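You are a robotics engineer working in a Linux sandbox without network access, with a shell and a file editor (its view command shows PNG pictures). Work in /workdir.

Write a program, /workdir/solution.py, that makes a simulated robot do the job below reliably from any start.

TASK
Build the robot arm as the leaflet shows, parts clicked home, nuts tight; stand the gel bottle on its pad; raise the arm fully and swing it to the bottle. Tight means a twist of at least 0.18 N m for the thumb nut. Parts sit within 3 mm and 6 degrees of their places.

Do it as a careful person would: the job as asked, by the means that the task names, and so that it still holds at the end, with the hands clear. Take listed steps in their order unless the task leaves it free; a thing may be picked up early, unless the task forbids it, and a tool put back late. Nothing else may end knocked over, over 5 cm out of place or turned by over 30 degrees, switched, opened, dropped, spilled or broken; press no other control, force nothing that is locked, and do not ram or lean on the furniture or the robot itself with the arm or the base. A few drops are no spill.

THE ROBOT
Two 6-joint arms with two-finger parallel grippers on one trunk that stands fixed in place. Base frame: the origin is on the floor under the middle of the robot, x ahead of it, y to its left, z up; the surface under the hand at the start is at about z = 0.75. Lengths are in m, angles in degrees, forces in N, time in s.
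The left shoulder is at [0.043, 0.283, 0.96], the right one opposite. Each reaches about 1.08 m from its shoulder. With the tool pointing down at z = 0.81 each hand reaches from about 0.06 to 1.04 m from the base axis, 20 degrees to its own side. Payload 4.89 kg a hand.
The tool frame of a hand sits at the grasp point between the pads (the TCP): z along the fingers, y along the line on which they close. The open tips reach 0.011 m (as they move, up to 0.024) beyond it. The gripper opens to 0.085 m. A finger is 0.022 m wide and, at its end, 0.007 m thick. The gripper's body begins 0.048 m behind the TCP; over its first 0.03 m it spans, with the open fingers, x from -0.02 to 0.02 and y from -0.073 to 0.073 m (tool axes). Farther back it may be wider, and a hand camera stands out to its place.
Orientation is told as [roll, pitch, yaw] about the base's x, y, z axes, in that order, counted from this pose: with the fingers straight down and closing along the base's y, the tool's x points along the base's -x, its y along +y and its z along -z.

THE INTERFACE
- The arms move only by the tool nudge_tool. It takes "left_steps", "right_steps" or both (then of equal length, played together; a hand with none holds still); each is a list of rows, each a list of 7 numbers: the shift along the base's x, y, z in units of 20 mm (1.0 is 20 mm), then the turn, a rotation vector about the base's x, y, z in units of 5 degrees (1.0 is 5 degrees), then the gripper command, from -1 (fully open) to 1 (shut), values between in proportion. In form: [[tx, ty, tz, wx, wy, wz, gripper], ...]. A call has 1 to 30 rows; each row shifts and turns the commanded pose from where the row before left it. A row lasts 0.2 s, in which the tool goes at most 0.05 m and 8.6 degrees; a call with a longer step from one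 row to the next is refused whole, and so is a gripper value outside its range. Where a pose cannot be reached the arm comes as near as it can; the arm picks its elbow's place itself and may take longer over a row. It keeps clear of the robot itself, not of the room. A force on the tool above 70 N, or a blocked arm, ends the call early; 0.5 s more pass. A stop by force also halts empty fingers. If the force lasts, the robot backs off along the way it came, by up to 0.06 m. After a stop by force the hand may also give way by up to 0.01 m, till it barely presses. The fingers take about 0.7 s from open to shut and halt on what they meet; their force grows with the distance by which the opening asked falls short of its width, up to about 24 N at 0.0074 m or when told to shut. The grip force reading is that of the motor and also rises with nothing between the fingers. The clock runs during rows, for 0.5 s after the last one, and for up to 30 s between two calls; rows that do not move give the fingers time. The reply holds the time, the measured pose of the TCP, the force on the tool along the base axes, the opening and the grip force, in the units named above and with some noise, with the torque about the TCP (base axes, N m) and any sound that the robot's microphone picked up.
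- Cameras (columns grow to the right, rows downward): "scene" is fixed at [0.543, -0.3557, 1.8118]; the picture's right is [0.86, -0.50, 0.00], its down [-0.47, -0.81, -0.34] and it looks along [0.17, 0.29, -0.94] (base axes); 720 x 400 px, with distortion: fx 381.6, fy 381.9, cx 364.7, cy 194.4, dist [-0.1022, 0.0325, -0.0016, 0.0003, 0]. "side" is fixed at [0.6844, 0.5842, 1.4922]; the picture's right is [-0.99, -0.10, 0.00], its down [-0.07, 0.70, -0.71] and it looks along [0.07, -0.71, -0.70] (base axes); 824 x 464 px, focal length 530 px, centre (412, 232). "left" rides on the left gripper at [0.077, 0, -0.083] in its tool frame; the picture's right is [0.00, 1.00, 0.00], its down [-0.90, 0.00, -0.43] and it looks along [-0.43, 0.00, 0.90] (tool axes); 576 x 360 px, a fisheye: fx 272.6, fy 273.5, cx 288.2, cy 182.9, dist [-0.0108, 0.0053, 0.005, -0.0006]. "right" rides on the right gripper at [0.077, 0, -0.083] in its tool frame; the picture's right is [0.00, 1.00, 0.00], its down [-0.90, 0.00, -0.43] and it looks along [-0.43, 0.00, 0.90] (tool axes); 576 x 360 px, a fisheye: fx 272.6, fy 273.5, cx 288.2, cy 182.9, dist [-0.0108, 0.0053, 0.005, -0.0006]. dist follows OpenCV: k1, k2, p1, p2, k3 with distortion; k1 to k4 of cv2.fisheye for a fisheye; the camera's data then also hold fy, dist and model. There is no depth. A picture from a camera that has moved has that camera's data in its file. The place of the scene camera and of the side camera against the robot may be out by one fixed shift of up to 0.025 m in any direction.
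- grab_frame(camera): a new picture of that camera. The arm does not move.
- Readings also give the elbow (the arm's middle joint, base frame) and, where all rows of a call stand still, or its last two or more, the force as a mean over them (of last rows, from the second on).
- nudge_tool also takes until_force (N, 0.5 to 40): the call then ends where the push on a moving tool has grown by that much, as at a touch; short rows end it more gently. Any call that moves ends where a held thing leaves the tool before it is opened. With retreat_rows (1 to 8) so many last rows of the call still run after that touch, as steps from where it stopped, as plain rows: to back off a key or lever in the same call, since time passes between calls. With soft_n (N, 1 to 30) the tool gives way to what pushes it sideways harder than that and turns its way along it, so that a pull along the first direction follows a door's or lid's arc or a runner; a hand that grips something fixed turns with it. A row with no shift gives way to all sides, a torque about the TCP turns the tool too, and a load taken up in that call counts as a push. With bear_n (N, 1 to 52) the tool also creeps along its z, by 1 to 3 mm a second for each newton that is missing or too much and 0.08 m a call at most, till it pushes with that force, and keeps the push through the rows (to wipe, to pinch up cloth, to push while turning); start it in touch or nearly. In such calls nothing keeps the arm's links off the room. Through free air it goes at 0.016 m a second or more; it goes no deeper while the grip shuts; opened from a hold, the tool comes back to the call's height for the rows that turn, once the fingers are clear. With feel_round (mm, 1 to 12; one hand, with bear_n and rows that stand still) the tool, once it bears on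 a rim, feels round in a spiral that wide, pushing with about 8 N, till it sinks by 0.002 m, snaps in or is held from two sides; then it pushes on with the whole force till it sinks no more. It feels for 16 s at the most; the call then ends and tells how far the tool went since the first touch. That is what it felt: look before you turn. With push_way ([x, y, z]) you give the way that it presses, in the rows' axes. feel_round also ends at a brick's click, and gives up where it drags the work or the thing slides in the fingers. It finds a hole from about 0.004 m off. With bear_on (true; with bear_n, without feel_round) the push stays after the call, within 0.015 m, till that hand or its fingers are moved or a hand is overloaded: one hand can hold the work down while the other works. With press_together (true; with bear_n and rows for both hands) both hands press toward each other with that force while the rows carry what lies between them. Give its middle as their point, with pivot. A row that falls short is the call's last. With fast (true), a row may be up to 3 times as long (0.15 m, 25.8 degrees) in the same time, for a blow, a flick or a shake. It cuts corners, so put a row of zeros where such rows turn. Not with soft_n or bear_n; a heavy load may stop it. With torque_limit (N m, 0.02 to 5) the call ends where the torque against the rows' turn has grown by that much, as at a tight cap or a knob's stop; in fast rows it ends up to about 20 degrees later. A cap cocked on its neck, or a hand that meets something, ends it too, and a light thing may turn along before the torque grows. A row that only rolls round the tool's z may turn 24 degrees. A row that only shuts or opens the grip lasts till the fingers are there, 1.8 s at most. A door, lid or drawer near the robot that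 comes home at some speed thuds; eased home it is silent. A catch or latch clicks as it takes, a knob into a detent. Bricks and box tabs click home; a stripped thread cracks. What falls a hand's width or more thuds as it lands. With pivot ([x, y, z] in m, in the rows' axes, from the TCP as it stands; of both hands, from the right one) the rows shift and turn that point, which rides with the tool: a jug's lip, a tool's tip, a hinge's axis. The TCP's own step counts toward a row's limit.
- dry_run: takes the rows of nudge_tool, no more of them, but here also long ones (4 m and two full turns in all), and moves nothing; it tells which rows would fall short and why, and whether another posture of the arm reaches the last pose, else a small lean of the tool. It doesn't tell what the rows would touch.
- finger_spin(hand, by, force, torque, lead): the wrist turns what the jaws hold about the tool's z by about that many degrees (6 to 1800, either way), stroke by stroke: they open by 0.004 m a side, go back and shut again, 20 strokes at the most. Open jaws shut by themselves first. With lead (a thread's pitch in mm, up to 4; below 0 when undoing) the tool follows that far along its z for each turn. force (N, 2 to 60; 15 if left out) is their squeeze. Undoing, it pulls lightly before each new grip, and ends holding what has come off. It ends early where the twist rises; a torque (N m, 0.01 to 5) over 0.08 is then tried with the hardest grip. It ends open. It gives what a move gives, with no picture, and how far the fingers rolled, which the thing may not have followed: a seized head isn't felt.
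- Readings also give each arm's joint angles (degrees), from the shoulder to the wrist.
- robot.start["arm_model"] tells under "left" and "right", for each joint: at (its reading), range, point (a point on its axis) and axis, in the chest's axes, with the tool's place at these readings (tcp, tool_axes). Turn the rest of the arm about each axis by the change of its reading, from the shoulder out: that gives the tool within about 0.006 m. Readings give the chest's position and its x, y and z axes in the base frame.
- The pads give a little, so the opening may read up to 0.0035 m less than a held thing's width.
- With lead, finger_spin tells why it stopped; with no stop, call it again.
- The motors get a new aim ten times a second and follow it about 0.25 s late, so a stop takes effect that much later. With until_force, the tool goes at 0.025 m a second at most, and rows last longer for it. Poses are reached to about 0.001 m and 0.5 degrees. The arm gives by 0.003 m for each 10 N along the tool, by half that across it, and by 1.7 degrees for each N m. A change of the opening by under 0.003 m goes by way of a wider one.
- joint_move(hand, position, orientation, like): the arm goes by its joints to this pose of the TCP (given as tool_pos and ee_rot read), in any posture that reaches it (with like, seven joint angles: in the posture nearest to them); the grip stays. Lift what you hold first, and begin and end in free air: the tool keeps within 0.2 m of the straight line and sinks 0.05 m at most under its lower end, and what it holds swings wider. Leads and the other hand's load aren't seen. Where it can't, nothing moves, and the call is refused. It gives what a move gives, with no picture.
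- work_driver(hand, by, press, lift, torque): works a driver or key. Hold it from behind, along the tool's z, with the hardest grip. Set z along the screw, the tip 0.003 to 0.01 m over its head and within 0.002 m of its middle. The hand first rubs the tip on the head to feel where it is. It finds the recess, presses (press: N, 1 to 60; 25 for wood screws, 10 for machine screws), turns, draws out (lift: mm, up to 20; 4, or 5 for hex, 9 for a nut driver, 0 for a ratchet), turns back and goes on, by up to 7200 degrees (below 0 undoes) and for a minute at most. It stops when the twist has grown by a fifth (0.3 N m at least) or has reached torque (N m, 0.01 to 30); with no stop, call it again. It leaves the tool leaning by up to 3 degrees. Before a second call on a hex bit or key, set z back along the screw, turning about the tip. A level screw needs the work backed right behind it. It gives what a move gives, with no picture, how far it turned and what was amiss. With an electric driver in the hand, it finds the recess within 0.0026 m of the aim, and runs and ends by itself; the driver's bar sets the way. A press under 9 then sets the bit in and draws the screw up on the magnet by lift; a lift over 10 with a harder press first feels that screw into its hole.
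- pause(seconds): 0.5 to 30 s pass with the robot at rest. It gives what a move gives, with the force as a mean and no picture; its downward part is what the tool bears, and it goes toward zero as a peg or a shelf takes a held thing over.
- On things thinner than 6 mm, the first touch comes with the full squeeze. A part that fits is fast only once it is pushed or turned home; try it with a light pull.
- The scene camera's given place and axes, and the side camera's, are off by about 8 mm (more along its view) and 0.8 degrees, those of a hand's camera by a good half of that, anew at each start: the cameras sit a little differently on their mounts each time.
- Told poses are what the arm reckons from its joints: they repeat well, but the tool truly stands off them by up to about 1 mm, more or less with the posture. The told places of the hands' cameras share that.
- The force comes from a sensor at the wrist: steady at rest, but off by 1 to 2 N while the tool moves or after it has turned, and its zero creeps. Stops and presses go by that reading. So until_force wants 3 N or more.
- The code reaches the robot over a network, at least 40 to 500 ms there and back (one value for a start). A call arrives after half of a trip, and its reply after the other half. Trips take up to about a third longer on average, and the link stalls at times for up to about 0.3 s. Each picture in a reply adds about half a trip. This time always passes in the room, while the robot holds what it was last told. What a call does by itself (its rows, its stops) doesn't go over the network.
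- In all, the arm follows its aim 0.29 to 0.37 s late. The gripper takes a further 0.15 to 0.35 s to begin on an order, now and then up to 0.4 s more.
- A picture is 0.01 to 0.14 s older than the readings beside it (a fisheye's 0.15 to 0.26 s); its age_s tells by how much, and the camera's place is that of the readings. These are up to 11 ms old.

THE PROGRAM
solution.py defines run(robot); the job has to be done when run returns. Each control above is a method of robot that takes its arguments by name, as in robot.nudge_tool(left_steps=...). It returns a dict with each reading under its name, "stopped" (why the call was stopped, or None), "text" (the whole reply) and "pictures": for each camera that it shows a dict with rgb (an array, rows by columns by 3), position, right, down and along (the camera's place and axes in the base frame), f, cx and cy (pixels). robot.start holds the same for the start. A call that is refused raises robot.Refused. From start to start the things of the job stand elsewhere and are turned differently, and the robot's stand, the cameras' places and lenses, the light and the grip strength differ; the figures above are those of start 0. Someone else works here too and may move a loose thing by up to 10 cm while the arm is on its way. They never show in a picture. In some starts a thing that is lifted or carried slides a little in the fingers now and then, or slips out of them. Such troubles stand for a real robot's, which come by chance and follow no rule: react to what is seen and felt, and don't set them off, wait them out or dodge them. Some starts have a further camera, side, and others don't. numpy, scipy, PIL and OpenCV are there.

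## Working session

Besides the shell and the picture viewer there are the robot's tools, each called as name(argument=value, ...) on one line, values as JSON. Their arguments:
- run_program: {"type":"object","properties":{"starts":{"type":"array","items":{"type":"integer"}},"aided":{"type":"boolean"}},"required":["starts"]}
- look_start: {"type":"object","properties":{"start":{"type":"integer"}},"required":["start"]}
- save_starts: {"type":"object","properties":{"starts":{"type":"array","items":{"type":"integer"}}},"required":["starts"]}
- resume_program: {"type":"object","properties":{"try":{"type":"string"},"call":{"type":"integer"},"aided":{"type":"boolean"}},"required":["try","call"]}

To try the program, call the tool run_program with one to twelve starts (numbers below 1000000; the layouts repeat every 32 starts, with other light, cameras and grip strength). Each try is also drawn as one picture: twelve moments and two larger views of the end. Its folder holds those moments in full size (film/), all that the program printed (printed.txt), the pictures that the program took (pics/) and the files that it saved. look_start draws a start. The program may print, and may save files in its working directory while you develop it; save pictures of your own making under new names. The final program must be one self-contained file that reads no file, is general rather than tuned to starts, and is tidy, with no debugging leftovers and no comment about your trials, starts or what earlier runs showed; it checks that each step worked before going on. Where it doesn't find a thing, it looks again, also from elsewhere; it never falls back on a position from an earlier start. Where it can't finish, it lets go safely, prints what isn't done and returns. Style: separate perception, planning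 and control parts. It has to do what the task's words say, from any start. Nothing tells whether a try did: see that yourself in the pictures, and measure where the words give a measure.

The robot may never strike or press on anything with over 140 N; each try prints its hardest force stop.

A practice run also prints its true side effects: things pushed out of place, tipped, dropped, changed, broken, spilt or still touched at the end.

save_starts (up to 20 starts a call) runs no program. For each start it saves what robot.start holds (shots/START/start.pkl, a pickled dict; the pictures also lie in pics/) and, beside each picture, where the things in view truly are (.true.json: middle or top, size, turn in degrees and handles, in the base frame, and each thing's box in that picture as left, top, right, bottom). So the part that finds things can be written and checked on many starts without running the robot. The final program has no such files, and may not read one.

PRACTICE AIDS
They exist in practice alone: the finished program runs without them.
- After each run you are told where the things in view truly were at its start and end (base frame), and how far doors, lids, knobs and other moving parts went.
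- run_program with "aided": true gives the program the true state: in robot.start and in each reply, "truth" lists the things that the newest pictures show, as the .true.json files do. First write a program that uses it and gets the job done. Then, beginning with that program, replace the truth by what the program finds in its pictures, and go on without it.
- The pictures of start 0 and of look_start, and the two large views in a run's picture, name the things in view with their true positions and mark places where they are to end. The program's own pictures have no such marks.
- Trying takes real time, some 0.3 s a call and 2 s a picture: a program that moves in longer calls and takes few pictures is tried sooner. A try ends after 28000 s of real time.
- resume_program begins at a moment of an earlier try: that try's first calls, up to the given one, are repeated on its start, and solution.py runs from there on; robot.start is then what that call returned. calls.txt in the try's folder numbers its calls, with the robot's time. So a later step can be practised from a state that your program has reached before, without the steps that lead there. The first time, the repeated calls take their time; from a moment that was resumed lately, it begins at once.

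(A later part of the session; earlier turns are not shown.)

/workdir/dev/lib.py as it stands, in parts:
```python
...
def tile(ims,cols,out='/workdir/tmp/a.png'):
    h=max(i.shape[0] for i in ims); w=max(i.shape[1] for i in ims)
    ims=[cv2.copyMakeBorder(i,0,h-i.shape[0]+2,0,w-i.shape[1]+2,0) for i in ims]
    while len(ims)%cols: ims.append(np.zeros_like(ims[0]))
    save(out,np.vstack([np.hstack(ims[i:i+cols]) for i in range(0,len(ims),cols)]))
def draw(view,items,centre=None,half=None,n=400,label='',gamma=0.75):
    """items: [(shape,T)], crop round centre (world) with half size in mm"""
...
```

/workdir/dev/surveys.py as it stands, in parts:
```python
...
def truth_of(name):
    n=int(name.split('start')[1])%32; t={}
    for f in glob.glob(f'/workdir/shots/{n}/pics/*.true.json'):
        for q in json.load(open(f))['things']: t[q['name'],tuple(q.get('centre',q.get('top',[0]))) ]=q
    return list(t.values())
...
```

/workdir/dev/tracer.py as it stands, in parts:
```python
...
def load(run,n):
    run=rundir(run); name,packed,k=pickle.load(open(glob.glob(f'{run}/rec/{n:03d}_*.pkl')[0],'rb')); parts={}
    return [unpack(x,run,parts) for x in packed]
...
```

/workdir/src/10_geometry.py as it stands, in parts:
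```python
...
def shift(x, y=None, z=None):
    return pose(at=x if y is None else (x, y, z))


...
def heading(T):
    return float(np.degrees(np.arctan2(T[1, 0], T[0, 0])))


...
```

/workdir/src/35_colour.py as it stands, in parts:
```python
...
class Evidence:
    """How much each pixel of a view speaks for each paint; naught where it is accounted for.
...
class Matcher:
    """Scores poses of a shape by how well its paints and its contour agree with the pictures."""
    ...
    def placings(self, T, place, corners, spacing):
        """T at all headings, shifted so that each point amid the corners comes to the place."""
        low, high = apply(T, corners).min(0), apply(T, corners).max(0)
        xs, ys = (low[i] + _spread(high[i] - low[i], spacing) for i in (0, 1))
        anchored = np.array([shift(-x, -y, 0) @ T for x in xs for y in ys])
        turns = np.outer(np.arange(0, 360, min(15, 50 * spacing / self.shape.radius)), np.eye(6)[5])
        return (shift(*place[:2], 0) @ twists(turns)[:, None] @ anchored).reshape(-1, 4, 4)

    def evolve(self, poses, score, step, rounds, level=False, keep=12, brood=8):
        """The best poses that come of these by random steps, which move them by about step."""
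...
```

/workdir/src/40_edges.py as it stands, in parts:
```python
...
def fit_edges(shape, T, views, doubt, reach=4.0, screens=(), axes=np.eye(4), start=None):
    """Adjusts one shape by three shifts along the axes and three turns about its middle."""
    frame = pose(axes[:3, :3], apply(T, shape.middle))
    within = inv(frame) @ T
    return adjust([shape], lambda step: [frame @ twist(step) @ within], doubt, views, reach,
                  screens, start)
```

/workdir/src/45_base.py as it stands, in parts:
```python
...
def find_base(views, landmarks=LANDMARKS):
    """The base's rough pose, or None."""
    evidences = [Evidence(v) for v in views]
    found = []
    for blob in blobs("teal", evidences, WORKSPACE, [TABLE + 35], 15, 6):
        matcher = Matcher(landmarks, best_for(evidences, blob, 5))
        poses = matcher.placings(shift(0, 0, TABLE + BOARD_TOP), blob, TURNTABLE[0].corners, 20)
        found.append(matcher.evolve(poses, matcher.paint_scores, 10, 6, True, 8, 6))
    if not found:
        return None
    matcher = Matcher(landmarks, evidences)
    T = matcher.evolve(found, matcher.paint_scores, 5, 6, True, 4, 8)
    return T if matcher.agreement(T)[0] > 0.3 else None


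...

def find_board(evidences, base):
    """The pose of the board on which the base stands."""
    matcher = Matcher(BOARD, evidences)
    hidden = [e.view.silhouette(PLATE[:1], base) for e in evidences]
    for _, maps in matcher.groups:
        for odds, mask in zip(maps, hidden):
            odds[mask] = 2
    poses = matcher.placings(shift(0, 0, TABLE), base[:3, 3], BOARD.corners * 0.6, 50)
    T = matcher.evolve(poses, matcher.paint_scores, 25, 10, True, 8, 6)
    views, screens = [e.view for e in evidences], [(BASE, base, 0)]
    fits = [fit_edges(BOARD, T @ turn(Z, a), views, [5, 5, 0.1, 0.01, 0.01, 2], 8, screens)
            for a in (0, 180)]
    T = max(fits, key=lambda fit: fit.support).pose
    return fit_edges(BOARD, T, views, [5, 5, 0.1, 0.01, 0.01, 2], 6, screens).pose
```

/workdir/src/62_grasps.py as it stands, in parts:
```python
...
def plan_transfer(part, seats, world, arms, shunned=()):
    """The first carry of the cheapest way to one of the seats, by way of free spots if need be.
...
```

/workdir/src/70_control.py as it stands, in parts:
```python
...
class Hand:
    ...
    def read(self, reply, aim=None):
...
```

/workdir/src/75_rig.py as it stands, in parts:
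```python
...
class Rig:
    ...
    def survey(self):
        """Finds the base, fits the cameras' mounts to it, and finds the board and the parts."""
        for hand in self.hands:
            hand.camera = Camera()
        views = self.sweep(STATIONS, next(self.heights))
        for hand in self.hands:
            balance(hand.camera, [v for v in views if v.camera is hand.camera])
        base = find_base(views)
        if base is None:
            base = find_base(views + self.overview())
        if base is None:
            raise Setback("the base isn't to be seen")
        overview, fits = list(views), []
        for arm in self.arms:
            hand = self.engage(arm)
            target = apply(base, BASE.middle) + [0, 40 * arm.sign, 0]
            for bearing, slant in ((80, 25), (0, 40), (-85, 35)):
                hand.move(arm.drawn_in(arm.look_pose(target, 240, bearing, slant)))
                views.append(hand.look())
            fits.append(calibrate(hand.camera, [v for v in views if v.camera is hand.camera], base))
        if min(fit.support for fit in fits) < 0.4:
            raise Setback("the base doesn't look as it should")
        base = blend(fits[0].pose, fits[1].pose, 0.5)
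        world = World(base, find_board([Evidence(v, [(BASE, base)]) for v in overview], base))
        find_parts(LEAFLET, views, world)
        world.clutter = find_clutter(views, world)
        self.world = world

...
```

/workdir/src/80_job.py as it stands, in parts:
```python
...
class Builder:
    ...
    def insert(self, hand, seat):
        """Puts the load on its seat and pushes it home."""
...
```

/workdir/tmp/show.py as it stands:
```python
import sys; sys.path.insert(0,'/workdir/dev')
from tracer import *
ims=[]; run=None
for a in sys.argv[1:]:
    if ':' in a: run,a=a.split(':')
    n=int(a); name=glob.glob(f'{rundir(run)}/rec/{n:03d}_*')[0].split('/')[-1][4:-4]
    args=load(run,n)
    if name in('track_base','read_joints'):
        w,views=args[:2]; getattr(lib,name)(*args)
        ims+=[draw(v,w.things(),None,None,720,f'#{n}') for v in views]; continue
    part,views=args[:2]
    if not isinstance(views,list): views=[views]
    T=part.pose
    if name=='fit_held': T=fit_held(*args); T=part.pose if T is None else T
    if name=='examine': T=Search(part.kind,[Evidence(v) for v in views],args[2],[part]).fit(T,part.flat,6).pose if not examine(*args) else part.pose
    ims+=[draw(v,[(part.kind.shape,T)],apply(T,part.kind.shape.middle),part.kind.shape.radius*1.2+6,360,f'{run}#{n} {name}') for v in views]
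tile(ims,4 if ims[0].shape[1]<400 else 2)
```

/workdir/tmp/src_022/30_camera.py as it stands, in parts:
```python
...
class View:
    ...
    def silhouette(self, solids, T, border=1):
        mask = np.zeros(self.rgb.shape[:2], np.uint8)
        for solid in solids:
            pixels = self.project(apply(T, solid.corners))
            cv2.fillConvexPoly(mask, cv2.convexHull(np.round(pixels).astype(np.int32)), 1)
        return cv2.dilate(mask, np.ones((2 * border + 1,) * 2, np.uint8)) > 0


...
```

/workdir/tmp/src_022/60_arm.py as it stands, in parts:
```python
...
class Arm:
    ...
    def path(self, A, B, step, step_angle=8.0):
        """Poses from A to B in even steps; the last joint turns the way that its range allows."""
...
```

```bash
cd /workdir; python tmp/brief.py 023_start17 023_start25
```

```text
## 023_start17
 #1find []  21s
32 cell #4 t0f m.01 lw18 0/0 c1 touch8 p8:3 SNAP p11:1 mis1.8
54 cell #14 t0f m.03 lw18 0/0 c1 touch8 p8:2 SNAP p11:1 mis1.3
74 cover #24 t7 m.90 lw32 9/15 c3 SNAP touch3 mis1.5
92 count #34 t0f m.95 lw30 0/1 c2 SNAP touch2 mis0.5
110 motor #44 t0f m.94 rw36 15/15 c4 touch9 SNAP p8:1 mis0.5
131 forea
131 0) #53joints True -0.0 0.1 #58 t0f m.05 rw28 0/0 c1 touch3 p8:1 mis0.8
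154 nut #69 t0f m.88 rw24 0/0 c2 touch8 p8:6 spinF spinF spinT mis0.4
175 nut #79 t0f m.88 rw24 0/0 c2 touch7 p8:5 spinF spinF spinT mis0.3
196 block #89 t0f m.92 moved2.1 rw28 0/0 c2 SNAP touch2 mis1.3
214 motor #99 t0f m.85 rw22 0/0 c1 SNAP mis0.8
232 jaw #110 t0f m.92 rw13 0/0 c2 SNAP touch2 mis1.1
250 jaw #120 t90f m.90 lw70 45/45 c13 STOP #123corr [-0.1 0.1 0 0 0 -1.8] merit 0.94 touch3
266 jaw #126 t0f m.93 rw13 0/0 c2 SNAP touch2 mis0.4
286 bottl #136 t0f m.81 rw25 0/0 c0 touch2 <295 Setback: the fingers shut to 30 mm on the gel bottle>
297 bottl #141 t0f m.74 rw25 30/30 c3 <306 Setback: the fingers shut to 30 mm on the gel bottle>
308 bottl #146 t0f m.75 rw25 15/15 c3 <318 Setback: the fingers shut to 30 mm on the gel bottle>
320 bottl #151 t0f m.77 rw25 30/30 c3 <329 Setback: the fingers shut to 30 mm on the gel bottle>
331 bottl #156 t0f m.75 rw25 0/0 c3 <340 Setback: the fingers shut to 30 mm on the gel bottle>
342 bottl #161 t0f m.76 rw25 0/0 c0 touch3 mis1.0
360 24.0) #170joints True 0.1 0.1 CLICK
373 24.0) #174joints True 24.7 23.7 <378 The arm is built, raised and swung.> <378 END t=1660 cpu=123 mem=480>
## 023_start25
 #1find []  28s
32 cell #4 t0f m.97 moved2.1 rw18 0/0 c1 touch9 p8:4 SNAP p11:2 mis1.6
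53 cell #14 t0f m.99 moved2.2 rw18 0/0 c1 touch7 SNAP p8:1 mis0.8
72 cover #24 t0f m.88 moved2.1 rw32 0/0 c0 SNAP touch2 mis1.2
90 count #34 t0f m.84 rw30 0/1 c0 #37corr NONE <96 Setback: the counterweight has moved>
97 count #39 t0f m0.39 <101 Setback: the counterweight isn't where it was> #42find [] counterweight [663 -196 770] yaw -12 tilt 4 1.02 
110 count #44 t3 m.83 rw26 3/0 c4 STOP touch4
125 count #50 t0f m.96 rw30 0/0 c0 SNAP touch2 mis0.6
143 motor #60 t0f m.84 rw36 0/0 c1 SNAP touch2 mis0.4
161 forea
161 0) #69joints True -0.2 -0.1 #74 t180 m.91 moved7.2 rw28 45/45 c12 STOP #77corr [0.2 -1.7 -0.1 0.8 0 0.1] merit 0.90 touch6
180 forea
180 0) #79joints True 0.0 -0.1 #84 t90f m.91 moved5.8 rw28 60/30 c4 p8:0 mis0.9
203 nut #95 t0f m.79 rw24 0/1 c1 touch8 p8:6 spinF spinF spinT mis0.6
224 nut #105 t0f m.82 lw24 0/0 c5 STOP touch1
241 nut #111 t0f m.74 rw24 0/0 c1 touch8 p8:6 spinF spinF spinT mis0.3
264 block #121 t0f m.90 rw28 0/0 c1 SNAP touch2 mis0.8
282 motor #131 t0 m.85 moved2.2 rw22 0/0 c5 STOP touch8
297 motor #137 t0f m.73 rw22 0/0 c1 touch3 <305 Setback: the fingers met something on their way to the wrist motor>
306 motor #142 t0f m.70 rw28 0/0 c2 SNAP touch3 mis0.9
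324 jaw #153 t20 m.90 rw13 20/0 c4 #156corr [1.6 2 0.7 0.6 0.2 0.1] merit 0.97 touch7 SNAP p8:-1 mis1.2
347 jaw #163 t90f m.80 moved2.3 rw70 45/45 c13 STOP touch5
362 jaw #169 t0f m.86 rw13 0/0 c2 touch7 SNAP p8:-1 mis0.4
381 bottl #179 t0f m.74 rw25 0/0 c0 touch3 mis0.8
399 24.0) #188joints True 0.1 0.3 CLICK
415 24.0) #192joints True 22.9 23.8
430 24.0) #196joints True 24.7 23.7 <435 The arm is built, raised and swung.> <435 END t=1998 cpu=229 mem=477>
```

```bash
cd /workdir; export OMP_NUM_THREADS=1; python tmp/show.py 023_start17:136 141 146 151 156 161; grep -n -A12 "=== gel" runs/023_start17/log.txt | cut -c1-170 | head -60
```

```text
231:286 === gel bottle t=1409 clock=1009
232-286 #135 plan_transfer right w25 lean 0/0 cost 0.3 slack 272/207 seat [128 -64 12] 
233-290 #136 examine True gel bottle [710 -450 801] yaw -26 tilt 0 flat moved 0.4 merit 0.81 
234-290 #137 vanished [] 
235-290 #138 plan_transfer right w25 lean 0/0 cost 0.3 slack 272/207 seat [128 -64 12] 
236-292 #139 correction [0.3 -0.1 0 0 0 0.5] merit 0.69 
237-294    feel True [0.5 -0.2 1.5 0 -0.1 0] F [0.2 0.4 0.3]
238-295    grip 30.4
239-295 SAY Setback: the fingers shut to 30 mm on the gel bottle
240:297 === gel bottle t=1436 clock=1035
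241-297 #140 plan_transfer right w25 lean 30/30 cost 2.7 slack 137/172 seat [128 -64 12] 
242-301 #141 examine True gel bottle [710 -450 801] yaw 155 tilt 0 flat moved 0.4 merit 0.74 
243-301 #142 vanished [] 
244-301 #143 plan_transfer right w25 lean 30/30 cost 2.7 slack 137/172 seat [128 -64 12] 
245-303 #144 correction [0 -0.3 0.1 0 0 0] merit 0.62 
246-305    feel False [0.4 0 -0.3 -0.2 -0.2 -0.2] F [0.1 -0.3 0.1]
247-306    grip 30.4
248-306 SAY Setback: the fingers shut to 30 mm on the gel bottle
249:308 === gel bottle t=1462 clock=1063
250-308 #145 plan_transfer right w25 lean 30/30 cost 2.8 slack 384/226 seat [128 -64 12] 
251-312 #146 examine True gel bottle [710 -450 801] yaw 154 tilt 0 flat moved 0.3 merit 0.75 
252-312 #147 vanished [] 
253-312 #148 plan_transfer right w25 lean 15/15 cost 2.7 slack 334/191 seat [128 -64 12] 
254-315 #149 correction [-0.2 0 0.1 0 0 0.3] merit 0.61 
255-317    feel False [0.2 -0.3 1.6 0.1 0 0] F [-0.8 0.7 3.7]
256-318    grip 30.1
257-318 SAY Setback: the fingers shut to 30 mm on the gel bottle
258:320 === gel bottle t=1491 clock=1096
259-320 #150 plan_transfer right w25 lean 30/30 cost 2.8 slack 384/226 seat [128 -64 12] 
260-324 #151 examine True gel bottle [710 -450 801] yaw 154 tilt 0 flat moved 0.5 merit 0.77 
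261-324 #152 vanished [] 
262-324 #153 plan_transfer right w25 lean 30/30 cost 2.8 slack 383/226 seat [128 -64 12] 
263-326 #154 correction [-0.1 0.2 -0.1 0 0 0] merit 0.58 
264-328    feel False [-0.1 -0.8 -0.6 0 0 -0.1] F [0.3 0 0.1]
265-329    grip 30.4
266-329 SAY Setback: the fingers shut to 30 mm on the gel bottle
267:331 === gel bottle t=1517 clock=1124
268-331 #155 plan_transfer right w25 lean 0/0 cost 3.3 slack 272/207 seat [128 -64 12] 
269-335 #156 examine True gel bottle [710 -450 801] yaw 157 tilt 0 flat moved 0.4 merit 0.75 
270-335 #157 vanished [] 
271-335 #158 plan_transfer right w25 lean 0/0 cost 3.3 slack 272/207 seat [128 -64 12] 
272-337 #159 correction [0.4 -0.2 -0.1 0 0 0.9] merit 0.70 
273-339    feel False [0.4 0.2 1.3 -0.1 0 -0.2] F [0.6 0.2 3.4]
274-340    grip 30.4
275-340 SAY Setback: the fingers shut to 30 mm on the gel bottle
276:342 === gel bottle t=1544 clock=1151
277-342 #160 plan_transfer right w25 lean 30/30 cost 5.7 slack 134/172 seat [128 -64 12] 
278-346 #161 examine True gel bottle [710 -450 801] yaw -55 tilt 0 flat moved 0.4 merit 0.76 
279-346 #162 vanished [] 
280-346 #163 plan_transfer right w25 lean 0/0 cost 0.3 slack 272/207 seat [128 -64 12] 
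281-348 #164 correction [0.2 -0.2 0 0 0 0.1] merit 0.74 
282-350    feel False [0.1 -0.2 1.4 0.1 -0.1 0.1] F [-0.2 0.4 3.4]
283-351    grip 25.3
284-354 #165 fit_held [0.1 0.1 0.2 -0.1 -1.2 0] merit 0.78 
285-354 #166 track_base True [-0.3 0.2 0.1 0] joints 0.2 0.2 
286-354 #167 sight_seat [0 0 0 0 0 0] 
287-355    above [0 0.4 10.9 -0.1 0.2 0.2]
288-356    feel True [0.2 0.3 2.9 -0.1 0.1 0.2] F [0.3 -0.2 0.1]
```

View /workdir/tmp/a.png

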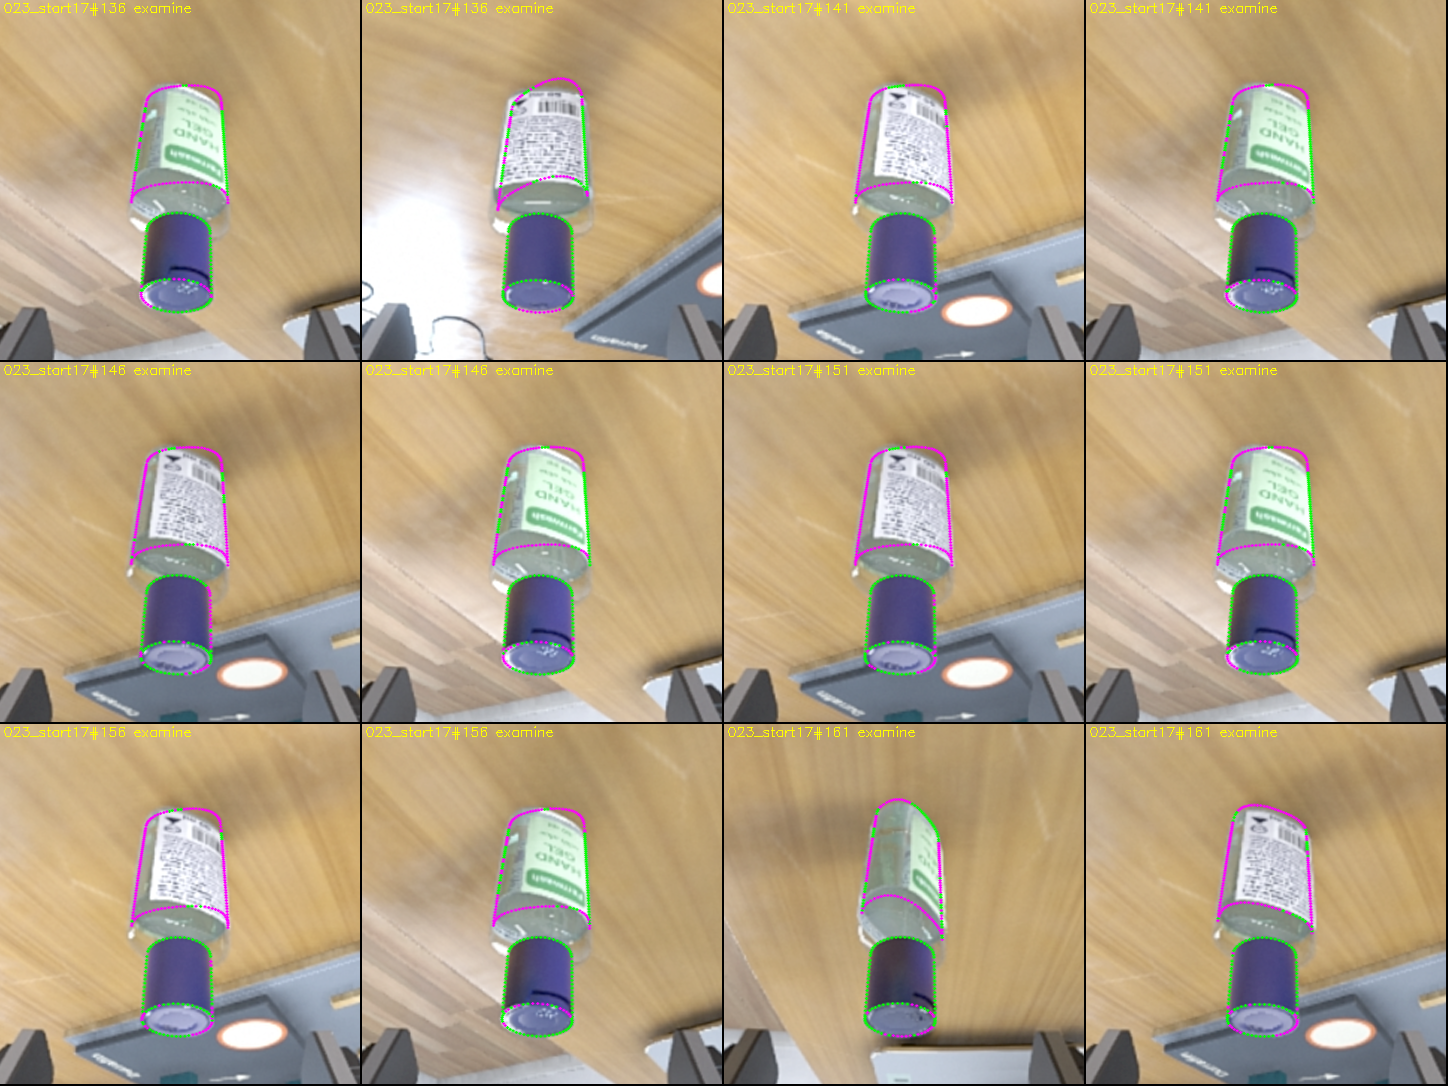

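```bash
cd /workdir; export OMP_NUM_THREADS=1; for r in runs/02[123]*; do echo $r $(grep -A9 "=== gel" $r/log.txt | grep -E "feel|grip" | head -2 | cut -c4-); done; cat > tmp/t.py <<'EOF'
import sys; sys.path.insert(0,'/workdir/dev')
from tracer import *
a=load('023_start17',163); t=plan_transfer(*a); print(t.grasp, t.start)
EOF
python tmp/t.py
```

```text
runs/021_start21 feel False [0.1 0.1 -0.4 0 -0.2 -0.2] F [-1 -0.1 0.2] grip 33.5
runs/021_start28 feel False [0.1 0.1 -0.6 -0.1 -0.1 0] F [-0.2 0 0.5] grip 33.6
runs/021_start4 feel False [0.1 -0.2 -0.7 0.1 -0.1 0.1] F [-0.2 0.3 0.1] grip 33.5
runs/021_start5 feel True [0.8 0.4 2.2 0.2 -0.3 0.2] F [-0.4 0.1 1.2] grip 35.2
runs/022_start0 feel False [-0.3 0 -0.4 -0.2 -0.1 0] F [0 0.1 0] grip 24.8
runs/022_start10 feel False [0 -0.3 0.6 0 -0.1 0.1] F [-0.3 0 0] grip 24.8
runs/022_start21 feel False [0 -0.1 0.7 0.4 -0.1 -0.1] F [0.6 0.2 -0.4] grip 25.2
runs/022_start27
runs/022_start31 feel False [0.6 0.4 0.1 -0.2 -0.1 -0.2] F [0 -0.1 -0.4] grip 25.6
runs/022_start8
runs/023_start14 feel False [0.1 -0.2 -0.3 0.1 0 -0.3] F [-0.1 0.1 0.1] grip 25.2
runs/023_start17 feel True [0.5 -0.2 1.5 0 -0.1 0] F [0.2 0.4 0.3] grip 30.4
runs/023_start19 feel False [0.3 0.4 -0.8 0.1 -0.1 0.1] F [-0.2 0 0] grip 26.0
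runs/023_start25 feel False [0.3 -1.1 1 0 -0.3 0.3] F [-0.5 0.4 2.8] grip 25.2
runs/023_start27 feel False [0 -0.5 -0.6 0.2 0.2 0] F [-0.3 0.2 -0.1] grip 24.8
runs/023_start8 feel False [0 -0.5 -0.3 -0.1 -0.2 0.2] F [-0.1 -0.2 0.1] grip 25.5
[[-1.     0.     0.    -0.   ]
 [ 0.     1.     0.     0.   ]
 [-0.     0.    -1.    52.197]
 [ 0.     0.     0.     1.   ]] [[   0.569    0.822   -0.     709.883]
 [  -0.822    0.569    0.    -449.95 ]
 [   0.      -0.       1.     749.906]
 [   0.       0.       0.       1.   ]]
```

```bash
cd /workdir; export OMP_NUM_THREADS=1; python tmp/show.py 023_start25:74 84 131 137 142 44; sed -n '/^282 ===/,/^306 ===/p' runs/023_start25/log.txt | cut -c1-170;  sed -n '/^161 === fore/,/^203 ===/p' runs/023_start25/log.txt | cut -c1-170; python - <<'EOF'
import json
d=json.load(open('/workdir/shots/25/pics/000_scene.true.json'))
for t in (d if isinstance(d,list) else d['things']):
    if any(k in t['name'] for k in('forearm','wrist')): print(t)
EOF
```

```text
282 === wrist motor t=1420 clock=1003
282 #130 plan_transfer right w22 lean 1/0 cost 4.9 slack 284/307 STOP [648 -232 760] 4s
286 #131 examine True wrist motor [574 -36 780] yaw 101 tilt 0 moved 2.2 merit 0.85 
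286 #132 vanished [] 
286 #133 plan_transfer right w22 lean 0/0 cost 4.9 slack 281/308 STOP [648 -232 760] 4s
288 #134 correction [0 0.3 0.3 0.6 0 0.2] merit 0.80 
290    feel False [0.5 0.5 0.2 0.1 -0.2 -0.1] F [0.3 0.4 1.1]
291    grip 22.4
294 #135 fit_held [-0.1 0.2 0.2 0 0.2 0] merit 0.64 
295    feel True [0.3 0.6 8.2 0.2 0 0] F [0 0.4 -0.4]
297 === wrist motor t=1466 clock=1044
297 #136 plan_transfer right w22 lean 0/0 cost 0.7 slack 308/184 seat [48 37 80] 
301 #137 examine True wrist motor [647 -231 780] yaw -1 tilt 0 flat moved 1.2 merit 0.73 
301 #138 vanished [] 
301 #139 plan_transfer right w22 lean 0/0 cost 0.6 slack 308/184 seat [48 37 80] 
303 #140 correction [0.6 -0.1 0.1 0 0 0.1] merit 0.80 
305    feel True [-0.4 -0.5 2.6 0.1 0 -0.1] F [0 -0.5 1.4]
305 SAY Setback: the fingers met something on their way to the wrist motor
306 === wrist motor t=1489 clock=1067
161 === forearm t=617 clock=389
161 === pose_arm (0, 0)
165 #70 track_base True [0.5 -0.1 -0.8 -0.1] joints -0.2 -0.1 
165 #71 track_base True [0 0 -0.1 0] joints -0.2 -0.1 
165 #69 read_joints True [0.5 -0.1 -0.8 -0.1] joints -0.2 -0.1 
165 #72 vanished [] 
165 #73 plan_transfer right w28 lean 0/0 cost 1.9 slack 353/193 seat [22 37 68] 
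169 #74 examine True forearm [618 -307 770] yaw -90 tilt 180 moved 7.2 merit 0.91 2s
169 #75 vanished [] 
169 #76 plan_transfer right w28 lean 45/45 cost 12.2 slack 363/395 STOP [667 -504 832] 
171 #77 correction [0.2 -1.7 -0.1 0.8 0 0.1] merit 0.90 
173    feel False [-0.1 -0.1 0.8 -0.2 -0.4 -0.2] F [-0.9 0.5 0.3]
174    grip 28.0
177 #78 fit_held [-0.7 0.2 1 0.1 0.2 -0.1] merit 0.97 
178    feel True [0.2 0 5.8 -0.1 -0.2 -0.2] F [1 0.3 1.5]
180 === forearm t=685 clock=437
180 === pose_arm (0, 0)
184 #80 track_base True [-0.2 0.1 0.2 0] joints 0.0 -0.1 
184 #81 track_base True [0 0 0 0] joints 0.0 -0.1 
184 #79 read_joints True [-0.2 0.1 0.2 0] joints 0.0 -0.1 
184 #82 vanished [] 
184 #83 plan_transfer right w28 lean 75/15 cost 3.5 slack 56/179 seat [22 37 68] 
188 #84 examine True forearm [669 -507 833] yaw -163 tilt 90 flat moved 5.8 merit 0.91 2s
188 #85 vanished [] 
188 #86 plan_transfer right w28 lean 60/30 cost 4.5 slack 390/160 seat [22 37 68] 
190 #87 correction [0.5 -0.6 -0.1 0 0 1.1] merit 1.00 
192    feel False [0.1 0.2 0.1 0 -0.1 -0.1] F [-0.1 -1.1 0.4]
193    grip 28.0
196 #88 fit_held [-0.2 0 -0.5 0.1 0.4 -0.1] merit 0.83 
196 #89 track_base True [-0.3 -0.1 -0.8 -0.1] joints -0.1 0.3 
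196 #90 sight_seat [0 0 0 0 0 0] 
197    above [-0.4 0.5 33.5 0.2 -0.1 0.2]
198    feel False [-0.2 0 2.3 -0.1 -0.1 0.2] F [-0.5 0.3 3.1]
199    press 8  [-0.1 0 0.2 -0.2 0 0.1] F [-0.7 0.3 7.2]
203 #91 track_base True [0.4 0.1 -0.2 0] joints 0.7 0.2 
203 #92 misfit 0.9 
203 === thumb nut t=808 clock=494
{'name': 'teal forearm', 'centre': [0.617, -0.308, 0.777], 'size': [0.165, 0.028, 0.02], 'yaw': -90.0, 'tilt': 0, 'foot_top_z': [0.767, 0.787], 'box': [393, 249, 421, 291]}
{'name': 'cream wrist motor', 'centre': [0.573, -0.037, 0.779], 'size': [0.028, 0.022, 0.038], 'yaw': 100.0, 'tilt': 0, 'foot_top_z': [0.76, 0.798], 'box': [336, 199, 349, 213]}
```

View /workdir/tmp/a.png

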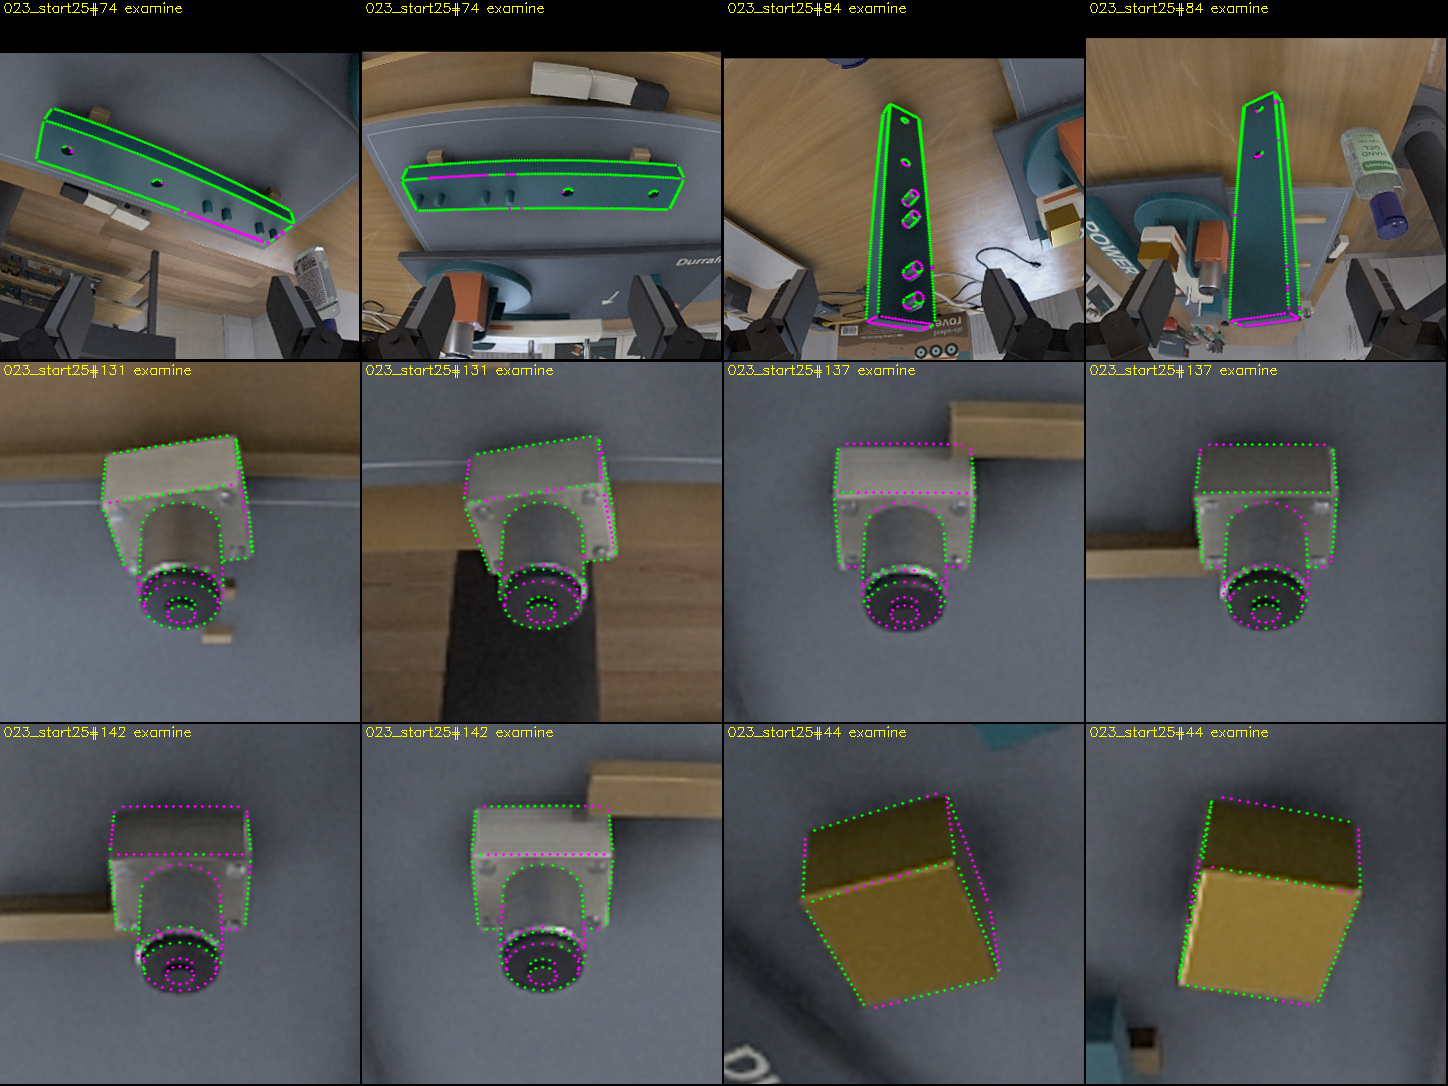

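```bash
cd /workdir; export OMP_NUM_THREADS=1; cat dev/surveys.py; cat > tmp/t.py <<'EOF'
import sys; sys.path.insert(0,'/workdir/dev')
from tracer import *
for d in sorted(glob.glob('runs/02[123]*')):
    f=sorted(glob.glob(d+'/rec/state*.pkl'))[0]; w=pickle.load(open(f,'rb'))['world'][1]
    n=int(d.split('start')[1]); tr=json.load(open(f'shots/{n}/pics/000_scene.true.json')); tr=tr if isinstance(tr,list) else tr['things']
    b=[t for t in tr if 'board' in t['name']]
    print(d,np.round(w['board'][:3,3]),round(heading(w['board'])),'base',np.round(w['base'][:3,3],1),round(heading(w['base'])),[(t['centre'],t['yaw']) for t in b])
EOF
python tmp/t.py
```

```text
"""all recorded surveys: name -> (views with fresh cameras, layout number)"""
from tracer import *
def names():
    old=[f.split('/')[-2] for f in sorted(glob.glob('/workdir/runs/*/data.pkl'))]
    new=[d.split('/')[-1] for d in sorted(glob.glob('/workdir/runs/*')) if d.split('/')[-1]>='021' and os.path.exists(d+'/rec/001_find_parts.pkl')]
    return old+new
def truth_of(name):
    n=int(name.split('start')[1])%32; t={}
    for f in glob.glob(f'/workdir/shots/{n}/pics/*.true.json'):
        for q in json.load(open(f))['things']: t[q['name'],tuple(q.get('centre',q.get('top',[0]))) ]=q
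    return list(t.values())
def views_of(name):
    d='/workdir/runs/'+name; cams=dict(left=Camera(),right=Camera()); V=[]
    if os.path.exists(d+'/data.pkl'):
        for o in pickle.load(open(d+'/data.pkl','rb'))[0]: V.append(View(o['pic'],cams[o['side']],o['gap']))
    else:
        for f in [f for f in sorted(glob.glob(d+'/pics/*.png')) if '/000_' not in f][:18]:
            V.append(View(loadpic(f),cams[f[:-4].split('_')[-1]],85.3))
    return V,cams
runs/021_start21 [821. -40. 750.] -90 base [ 869.8 -139.9  760.6] -90 []
runs/021_start28 [772.  10. 750.] -90 base [820.7 -90.3 760.4] -90 []
runs/021_start4 [ 722. -140.  750.] -90 base [ 771.1 -240.1  761.6] -90 []
runs/021_start5 [672. -91. 750.] -90 base [ 720.7 -190.9  760.6] -90 []
runs/022_start0 [823. -89. 750.] -90 base [ 886.4 -214.7  760.6] -84 []
runs/022_start10 [823. -40. 750.] -90 base [ 898.2 -172.1  760. ] 88 []
runs/022_start21 [821. -40. 750.] -90 base [ 870.2 -139.8  760.8] -90 []
runs/022_start27 [721.   6. 750.] -90 base [769.3 -93.6 760.4] -90 []
runs/022_start31 [823. -41. 750.] -90 base [ 869.8 -139.7  760.2] -90 []
runs/022_start8 [ 620. -104.  750.] -89 base [ 669.1 -203.9  760. ] -90 []
runs/023_start14 [822. -89. 750.] -90 base [ 869.8 -190.1  760.7] -90 []
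runs/023_start17 [772. -40. 750.] -90 base [ 820.  -139.7  760.1] -90 [([0.772, -0.04, 0.758], -90.0)]
runs/023_start19 [622. -41. 750.] -90 base [ 670.1 -140.8  760. ] -90 []
runs/023_start25 [ 735. -146.  750.] 94 base [ 797.  -273.3  761.2] 92 []
runs/023_start27 [721.   7. 750.] -90 base [768.4 -92.9 761.2] -90 []
runs/023_start8 [ 620. -105.  750.] -89 base [ 668.7 -204.1  760.6] -89 []
```

```bash
cd /workdir; export OMP_NUM_THREADS=1; cat > tmp/t.py <<'EOF'
import sys; sys.path.insert(0,'/workdir/dev')
from tracer import *
kinds,V,w=load('023_start25',1)[:3]
import surveys
print([(t['name'],t['centre'],t['yaw']) for t in surveys.truth_of('023_start25') if 'board' in t['name'] or 'base' in t['name']])
tile([draw(v,[(BOARD,w.board),(BASE,w.base)],None,None,480,i) for i,v in enumerate(V[:12])],3)
EOF
python tmp/t.py
```

```text
[('arm base', [0.796, -0.274, 0.796], 92.0)]
```

View /workdir/tmp/a.png

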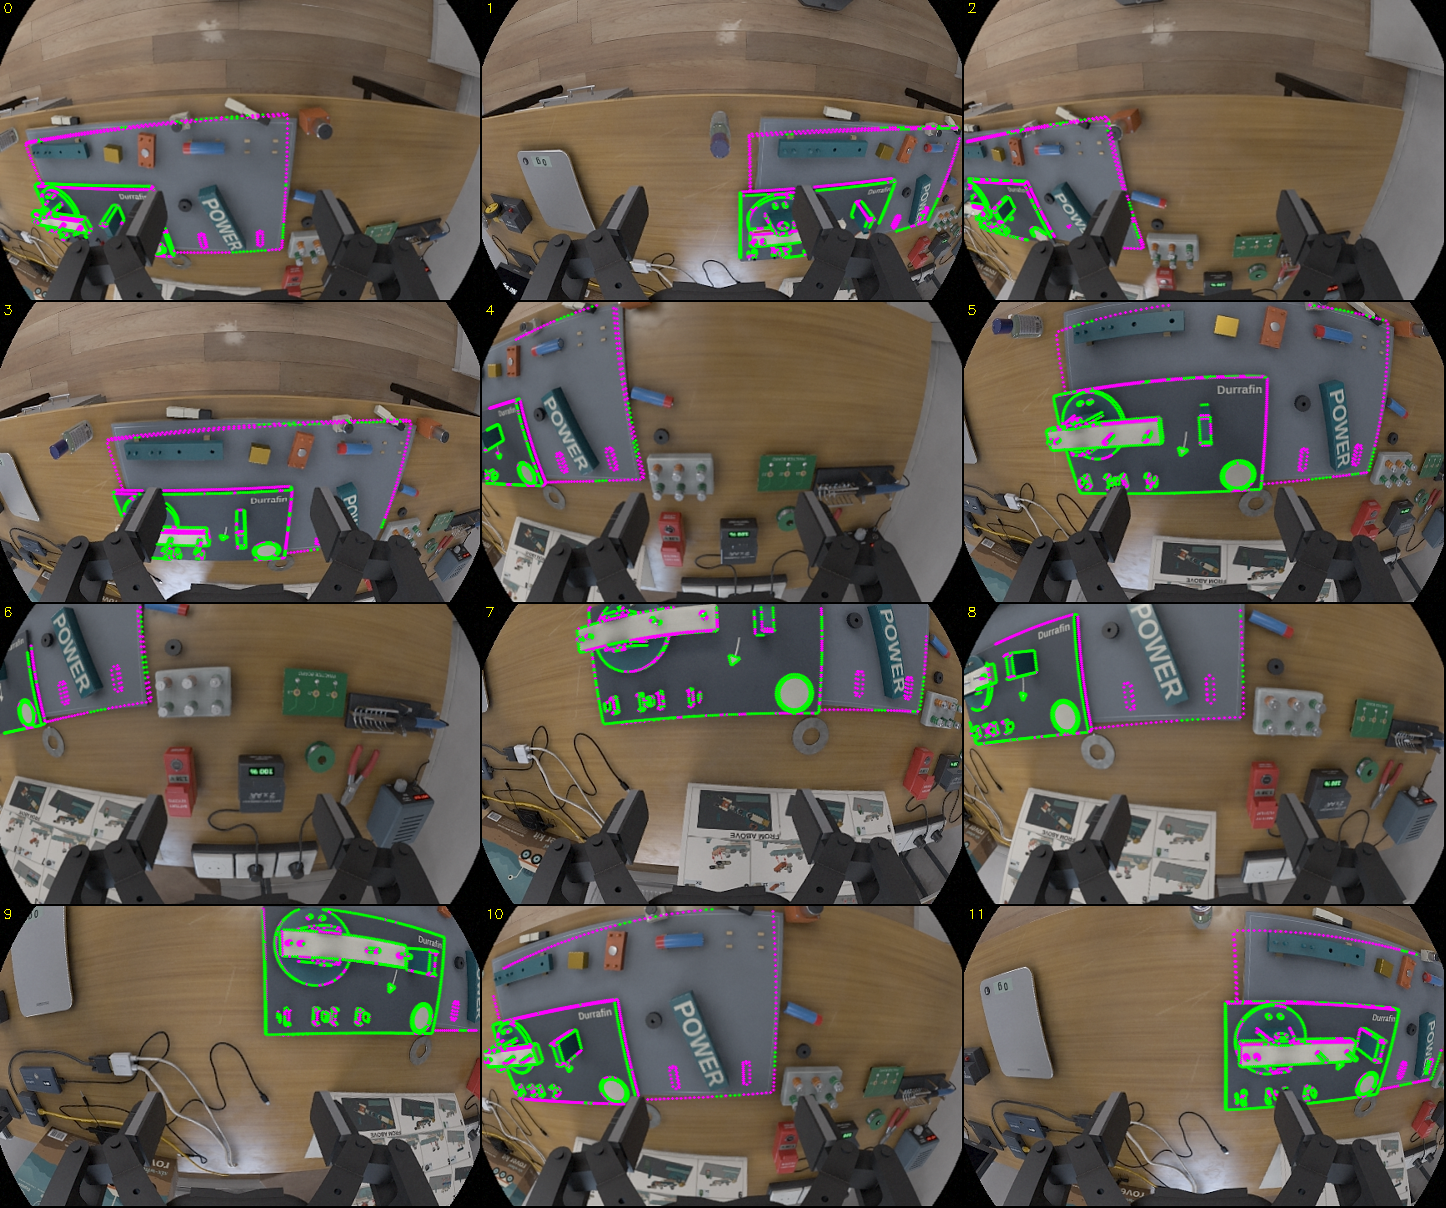

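```bash
cd /workdir; export OMP_NUM_THREADS=1; python - <<'EOF'
s=open('src/45_base.py').read()
old=s[s.index('def find_board'):]
new='''def find_board(views, base):
    """The pose of the board on which the base stands. Its racks are on the robot's side."""
    matcher = Matcher(BOARD, [Evidence(v, [(PLATE_ALONE, base)]) for v in views])
    for _, maps in matcher.groups:
        for odds, view in zip(maps, views):
            odds[view.silhouette(BASE.solids, base)] = 0
    level = shift(0, 0, base[2, 3] - BOARD_TOP)
    poses = matcher.placings(level, base[:3, 3], BOARD.corners * 0.8, 40)
    T = matcher.evolve(poses[poses[:, 0, 1] > 0.5], matcher.paint_scores, 25, 14, True)
    for reach in (10, 6, 4):
        T = fit_edges(BOARD, T, views, [5, 5, 0.1, 0.01, 0.01, 2], reach, [(BASE, base, 0)]).pose
    return T
'''.replace("Evidence(v, [(PLATE_ALONE, base)])","Evidence(v)")
open('src/45_base.py','w').write(s.replace(old,new))
s=open('src/75_rig.py').read()
s=s.replace("find_board([Evidence(v, [(BASE, base)]) for v in overview], base)","find_board(overview, base)")
open('src/75_rig.py','w').write(s)
EOF
cat tmp/base.py; cat dev/data.py
```

```text
import sys; sys.path.insert(0,'/workdir/dev')
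from surveys import *
for name in (sys.argv[1:] or names()):
    V,cams=views_of(name); V=V[:12]
    for c in cams.values(): balance(c,[v for v in V if v.camera is c])
    t=time.time(); T=find_base(V); q=[q for q in truth_of(name) if q['name']=='arm base'][0]
    print(name,r(cams['left'].cast,2),r(cams['right'].cast,2),None if T is None else (r(T[:2,3]-np.array(q['centre'][:2])*1000),round((heading(T)-q['yaw']+180)%360-180,1)),'' if T is None else round(Matcher(LANDMARKS,[Evidence(v) for v in V]).agreement(T)[0],2),f'{time.time()-t:.1f}s',flush=True)
from mech import *
SETS={int(f.split('start')[-1].split('/')[0]):f for f in sorted(glob.glob('/workdir/runs/*/data.pkl'))}
def survey(n,cams=None):
    out,truth=pickle.load(open(SETS[n],'rb')); V=[]
    cams=cams or dict(left=Camera(),right=Camera())
    for o in out:
        v=View(o['pic'],cams[o['side']],o['gap']); v.side=o['side']; v.tag=o['tag']; V.append(v)
    return V,truth,cams
CAL=pickle.load(open('/workdir/tmp/cal.pkl','rb'))
def calibrated(n):
    c,B,board=CAL[n]
    V,truth,cams=survey(n,{k:Camera(*v) for k,v in c.items()})
    return V,truth,blend(B['left'],B['right'],0.5),board
KN={'blue cell':CELL,'battery cover':COVER,'brass counterweight':WEIGHT,'orange shoulder motor':SHOULDER,'cream wrist motor':WRIST,'orange gripper block':BLOCK,'jaw':JAW,'teal forearm':FOREARM,'thumb nut':NUT,'hand gel bottle':BOTTLE}
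def nearest_truth(tr,kind,mid):
    c=[(np.linalg.norm((np.array(t['centre'])*1000-mid)[:2]),t) for t in tr if KN.get(t['name']) is kind]
    return min(c,key=lambda x:x[0]) if c else (999,None)
def world_of(n,clutter=True):
    V,tr,base,board=calibrated(n); W=World(base,board)
    W.parts=[Part(LEAFLET[i],T,f) for i,T,f in pickle.load(open(f'/workdir/tmp/parts{n}.pkl','rb'))]
    if clutter: W.clutter=find_clutter(V,W)
    return W,V,tr
def arms_of(n):
    st=pickle.load(open(f'/workdir/shots/{n}/start.pkl','rb')); return [Arm(st,'left'),Arm(st,'right')]
```

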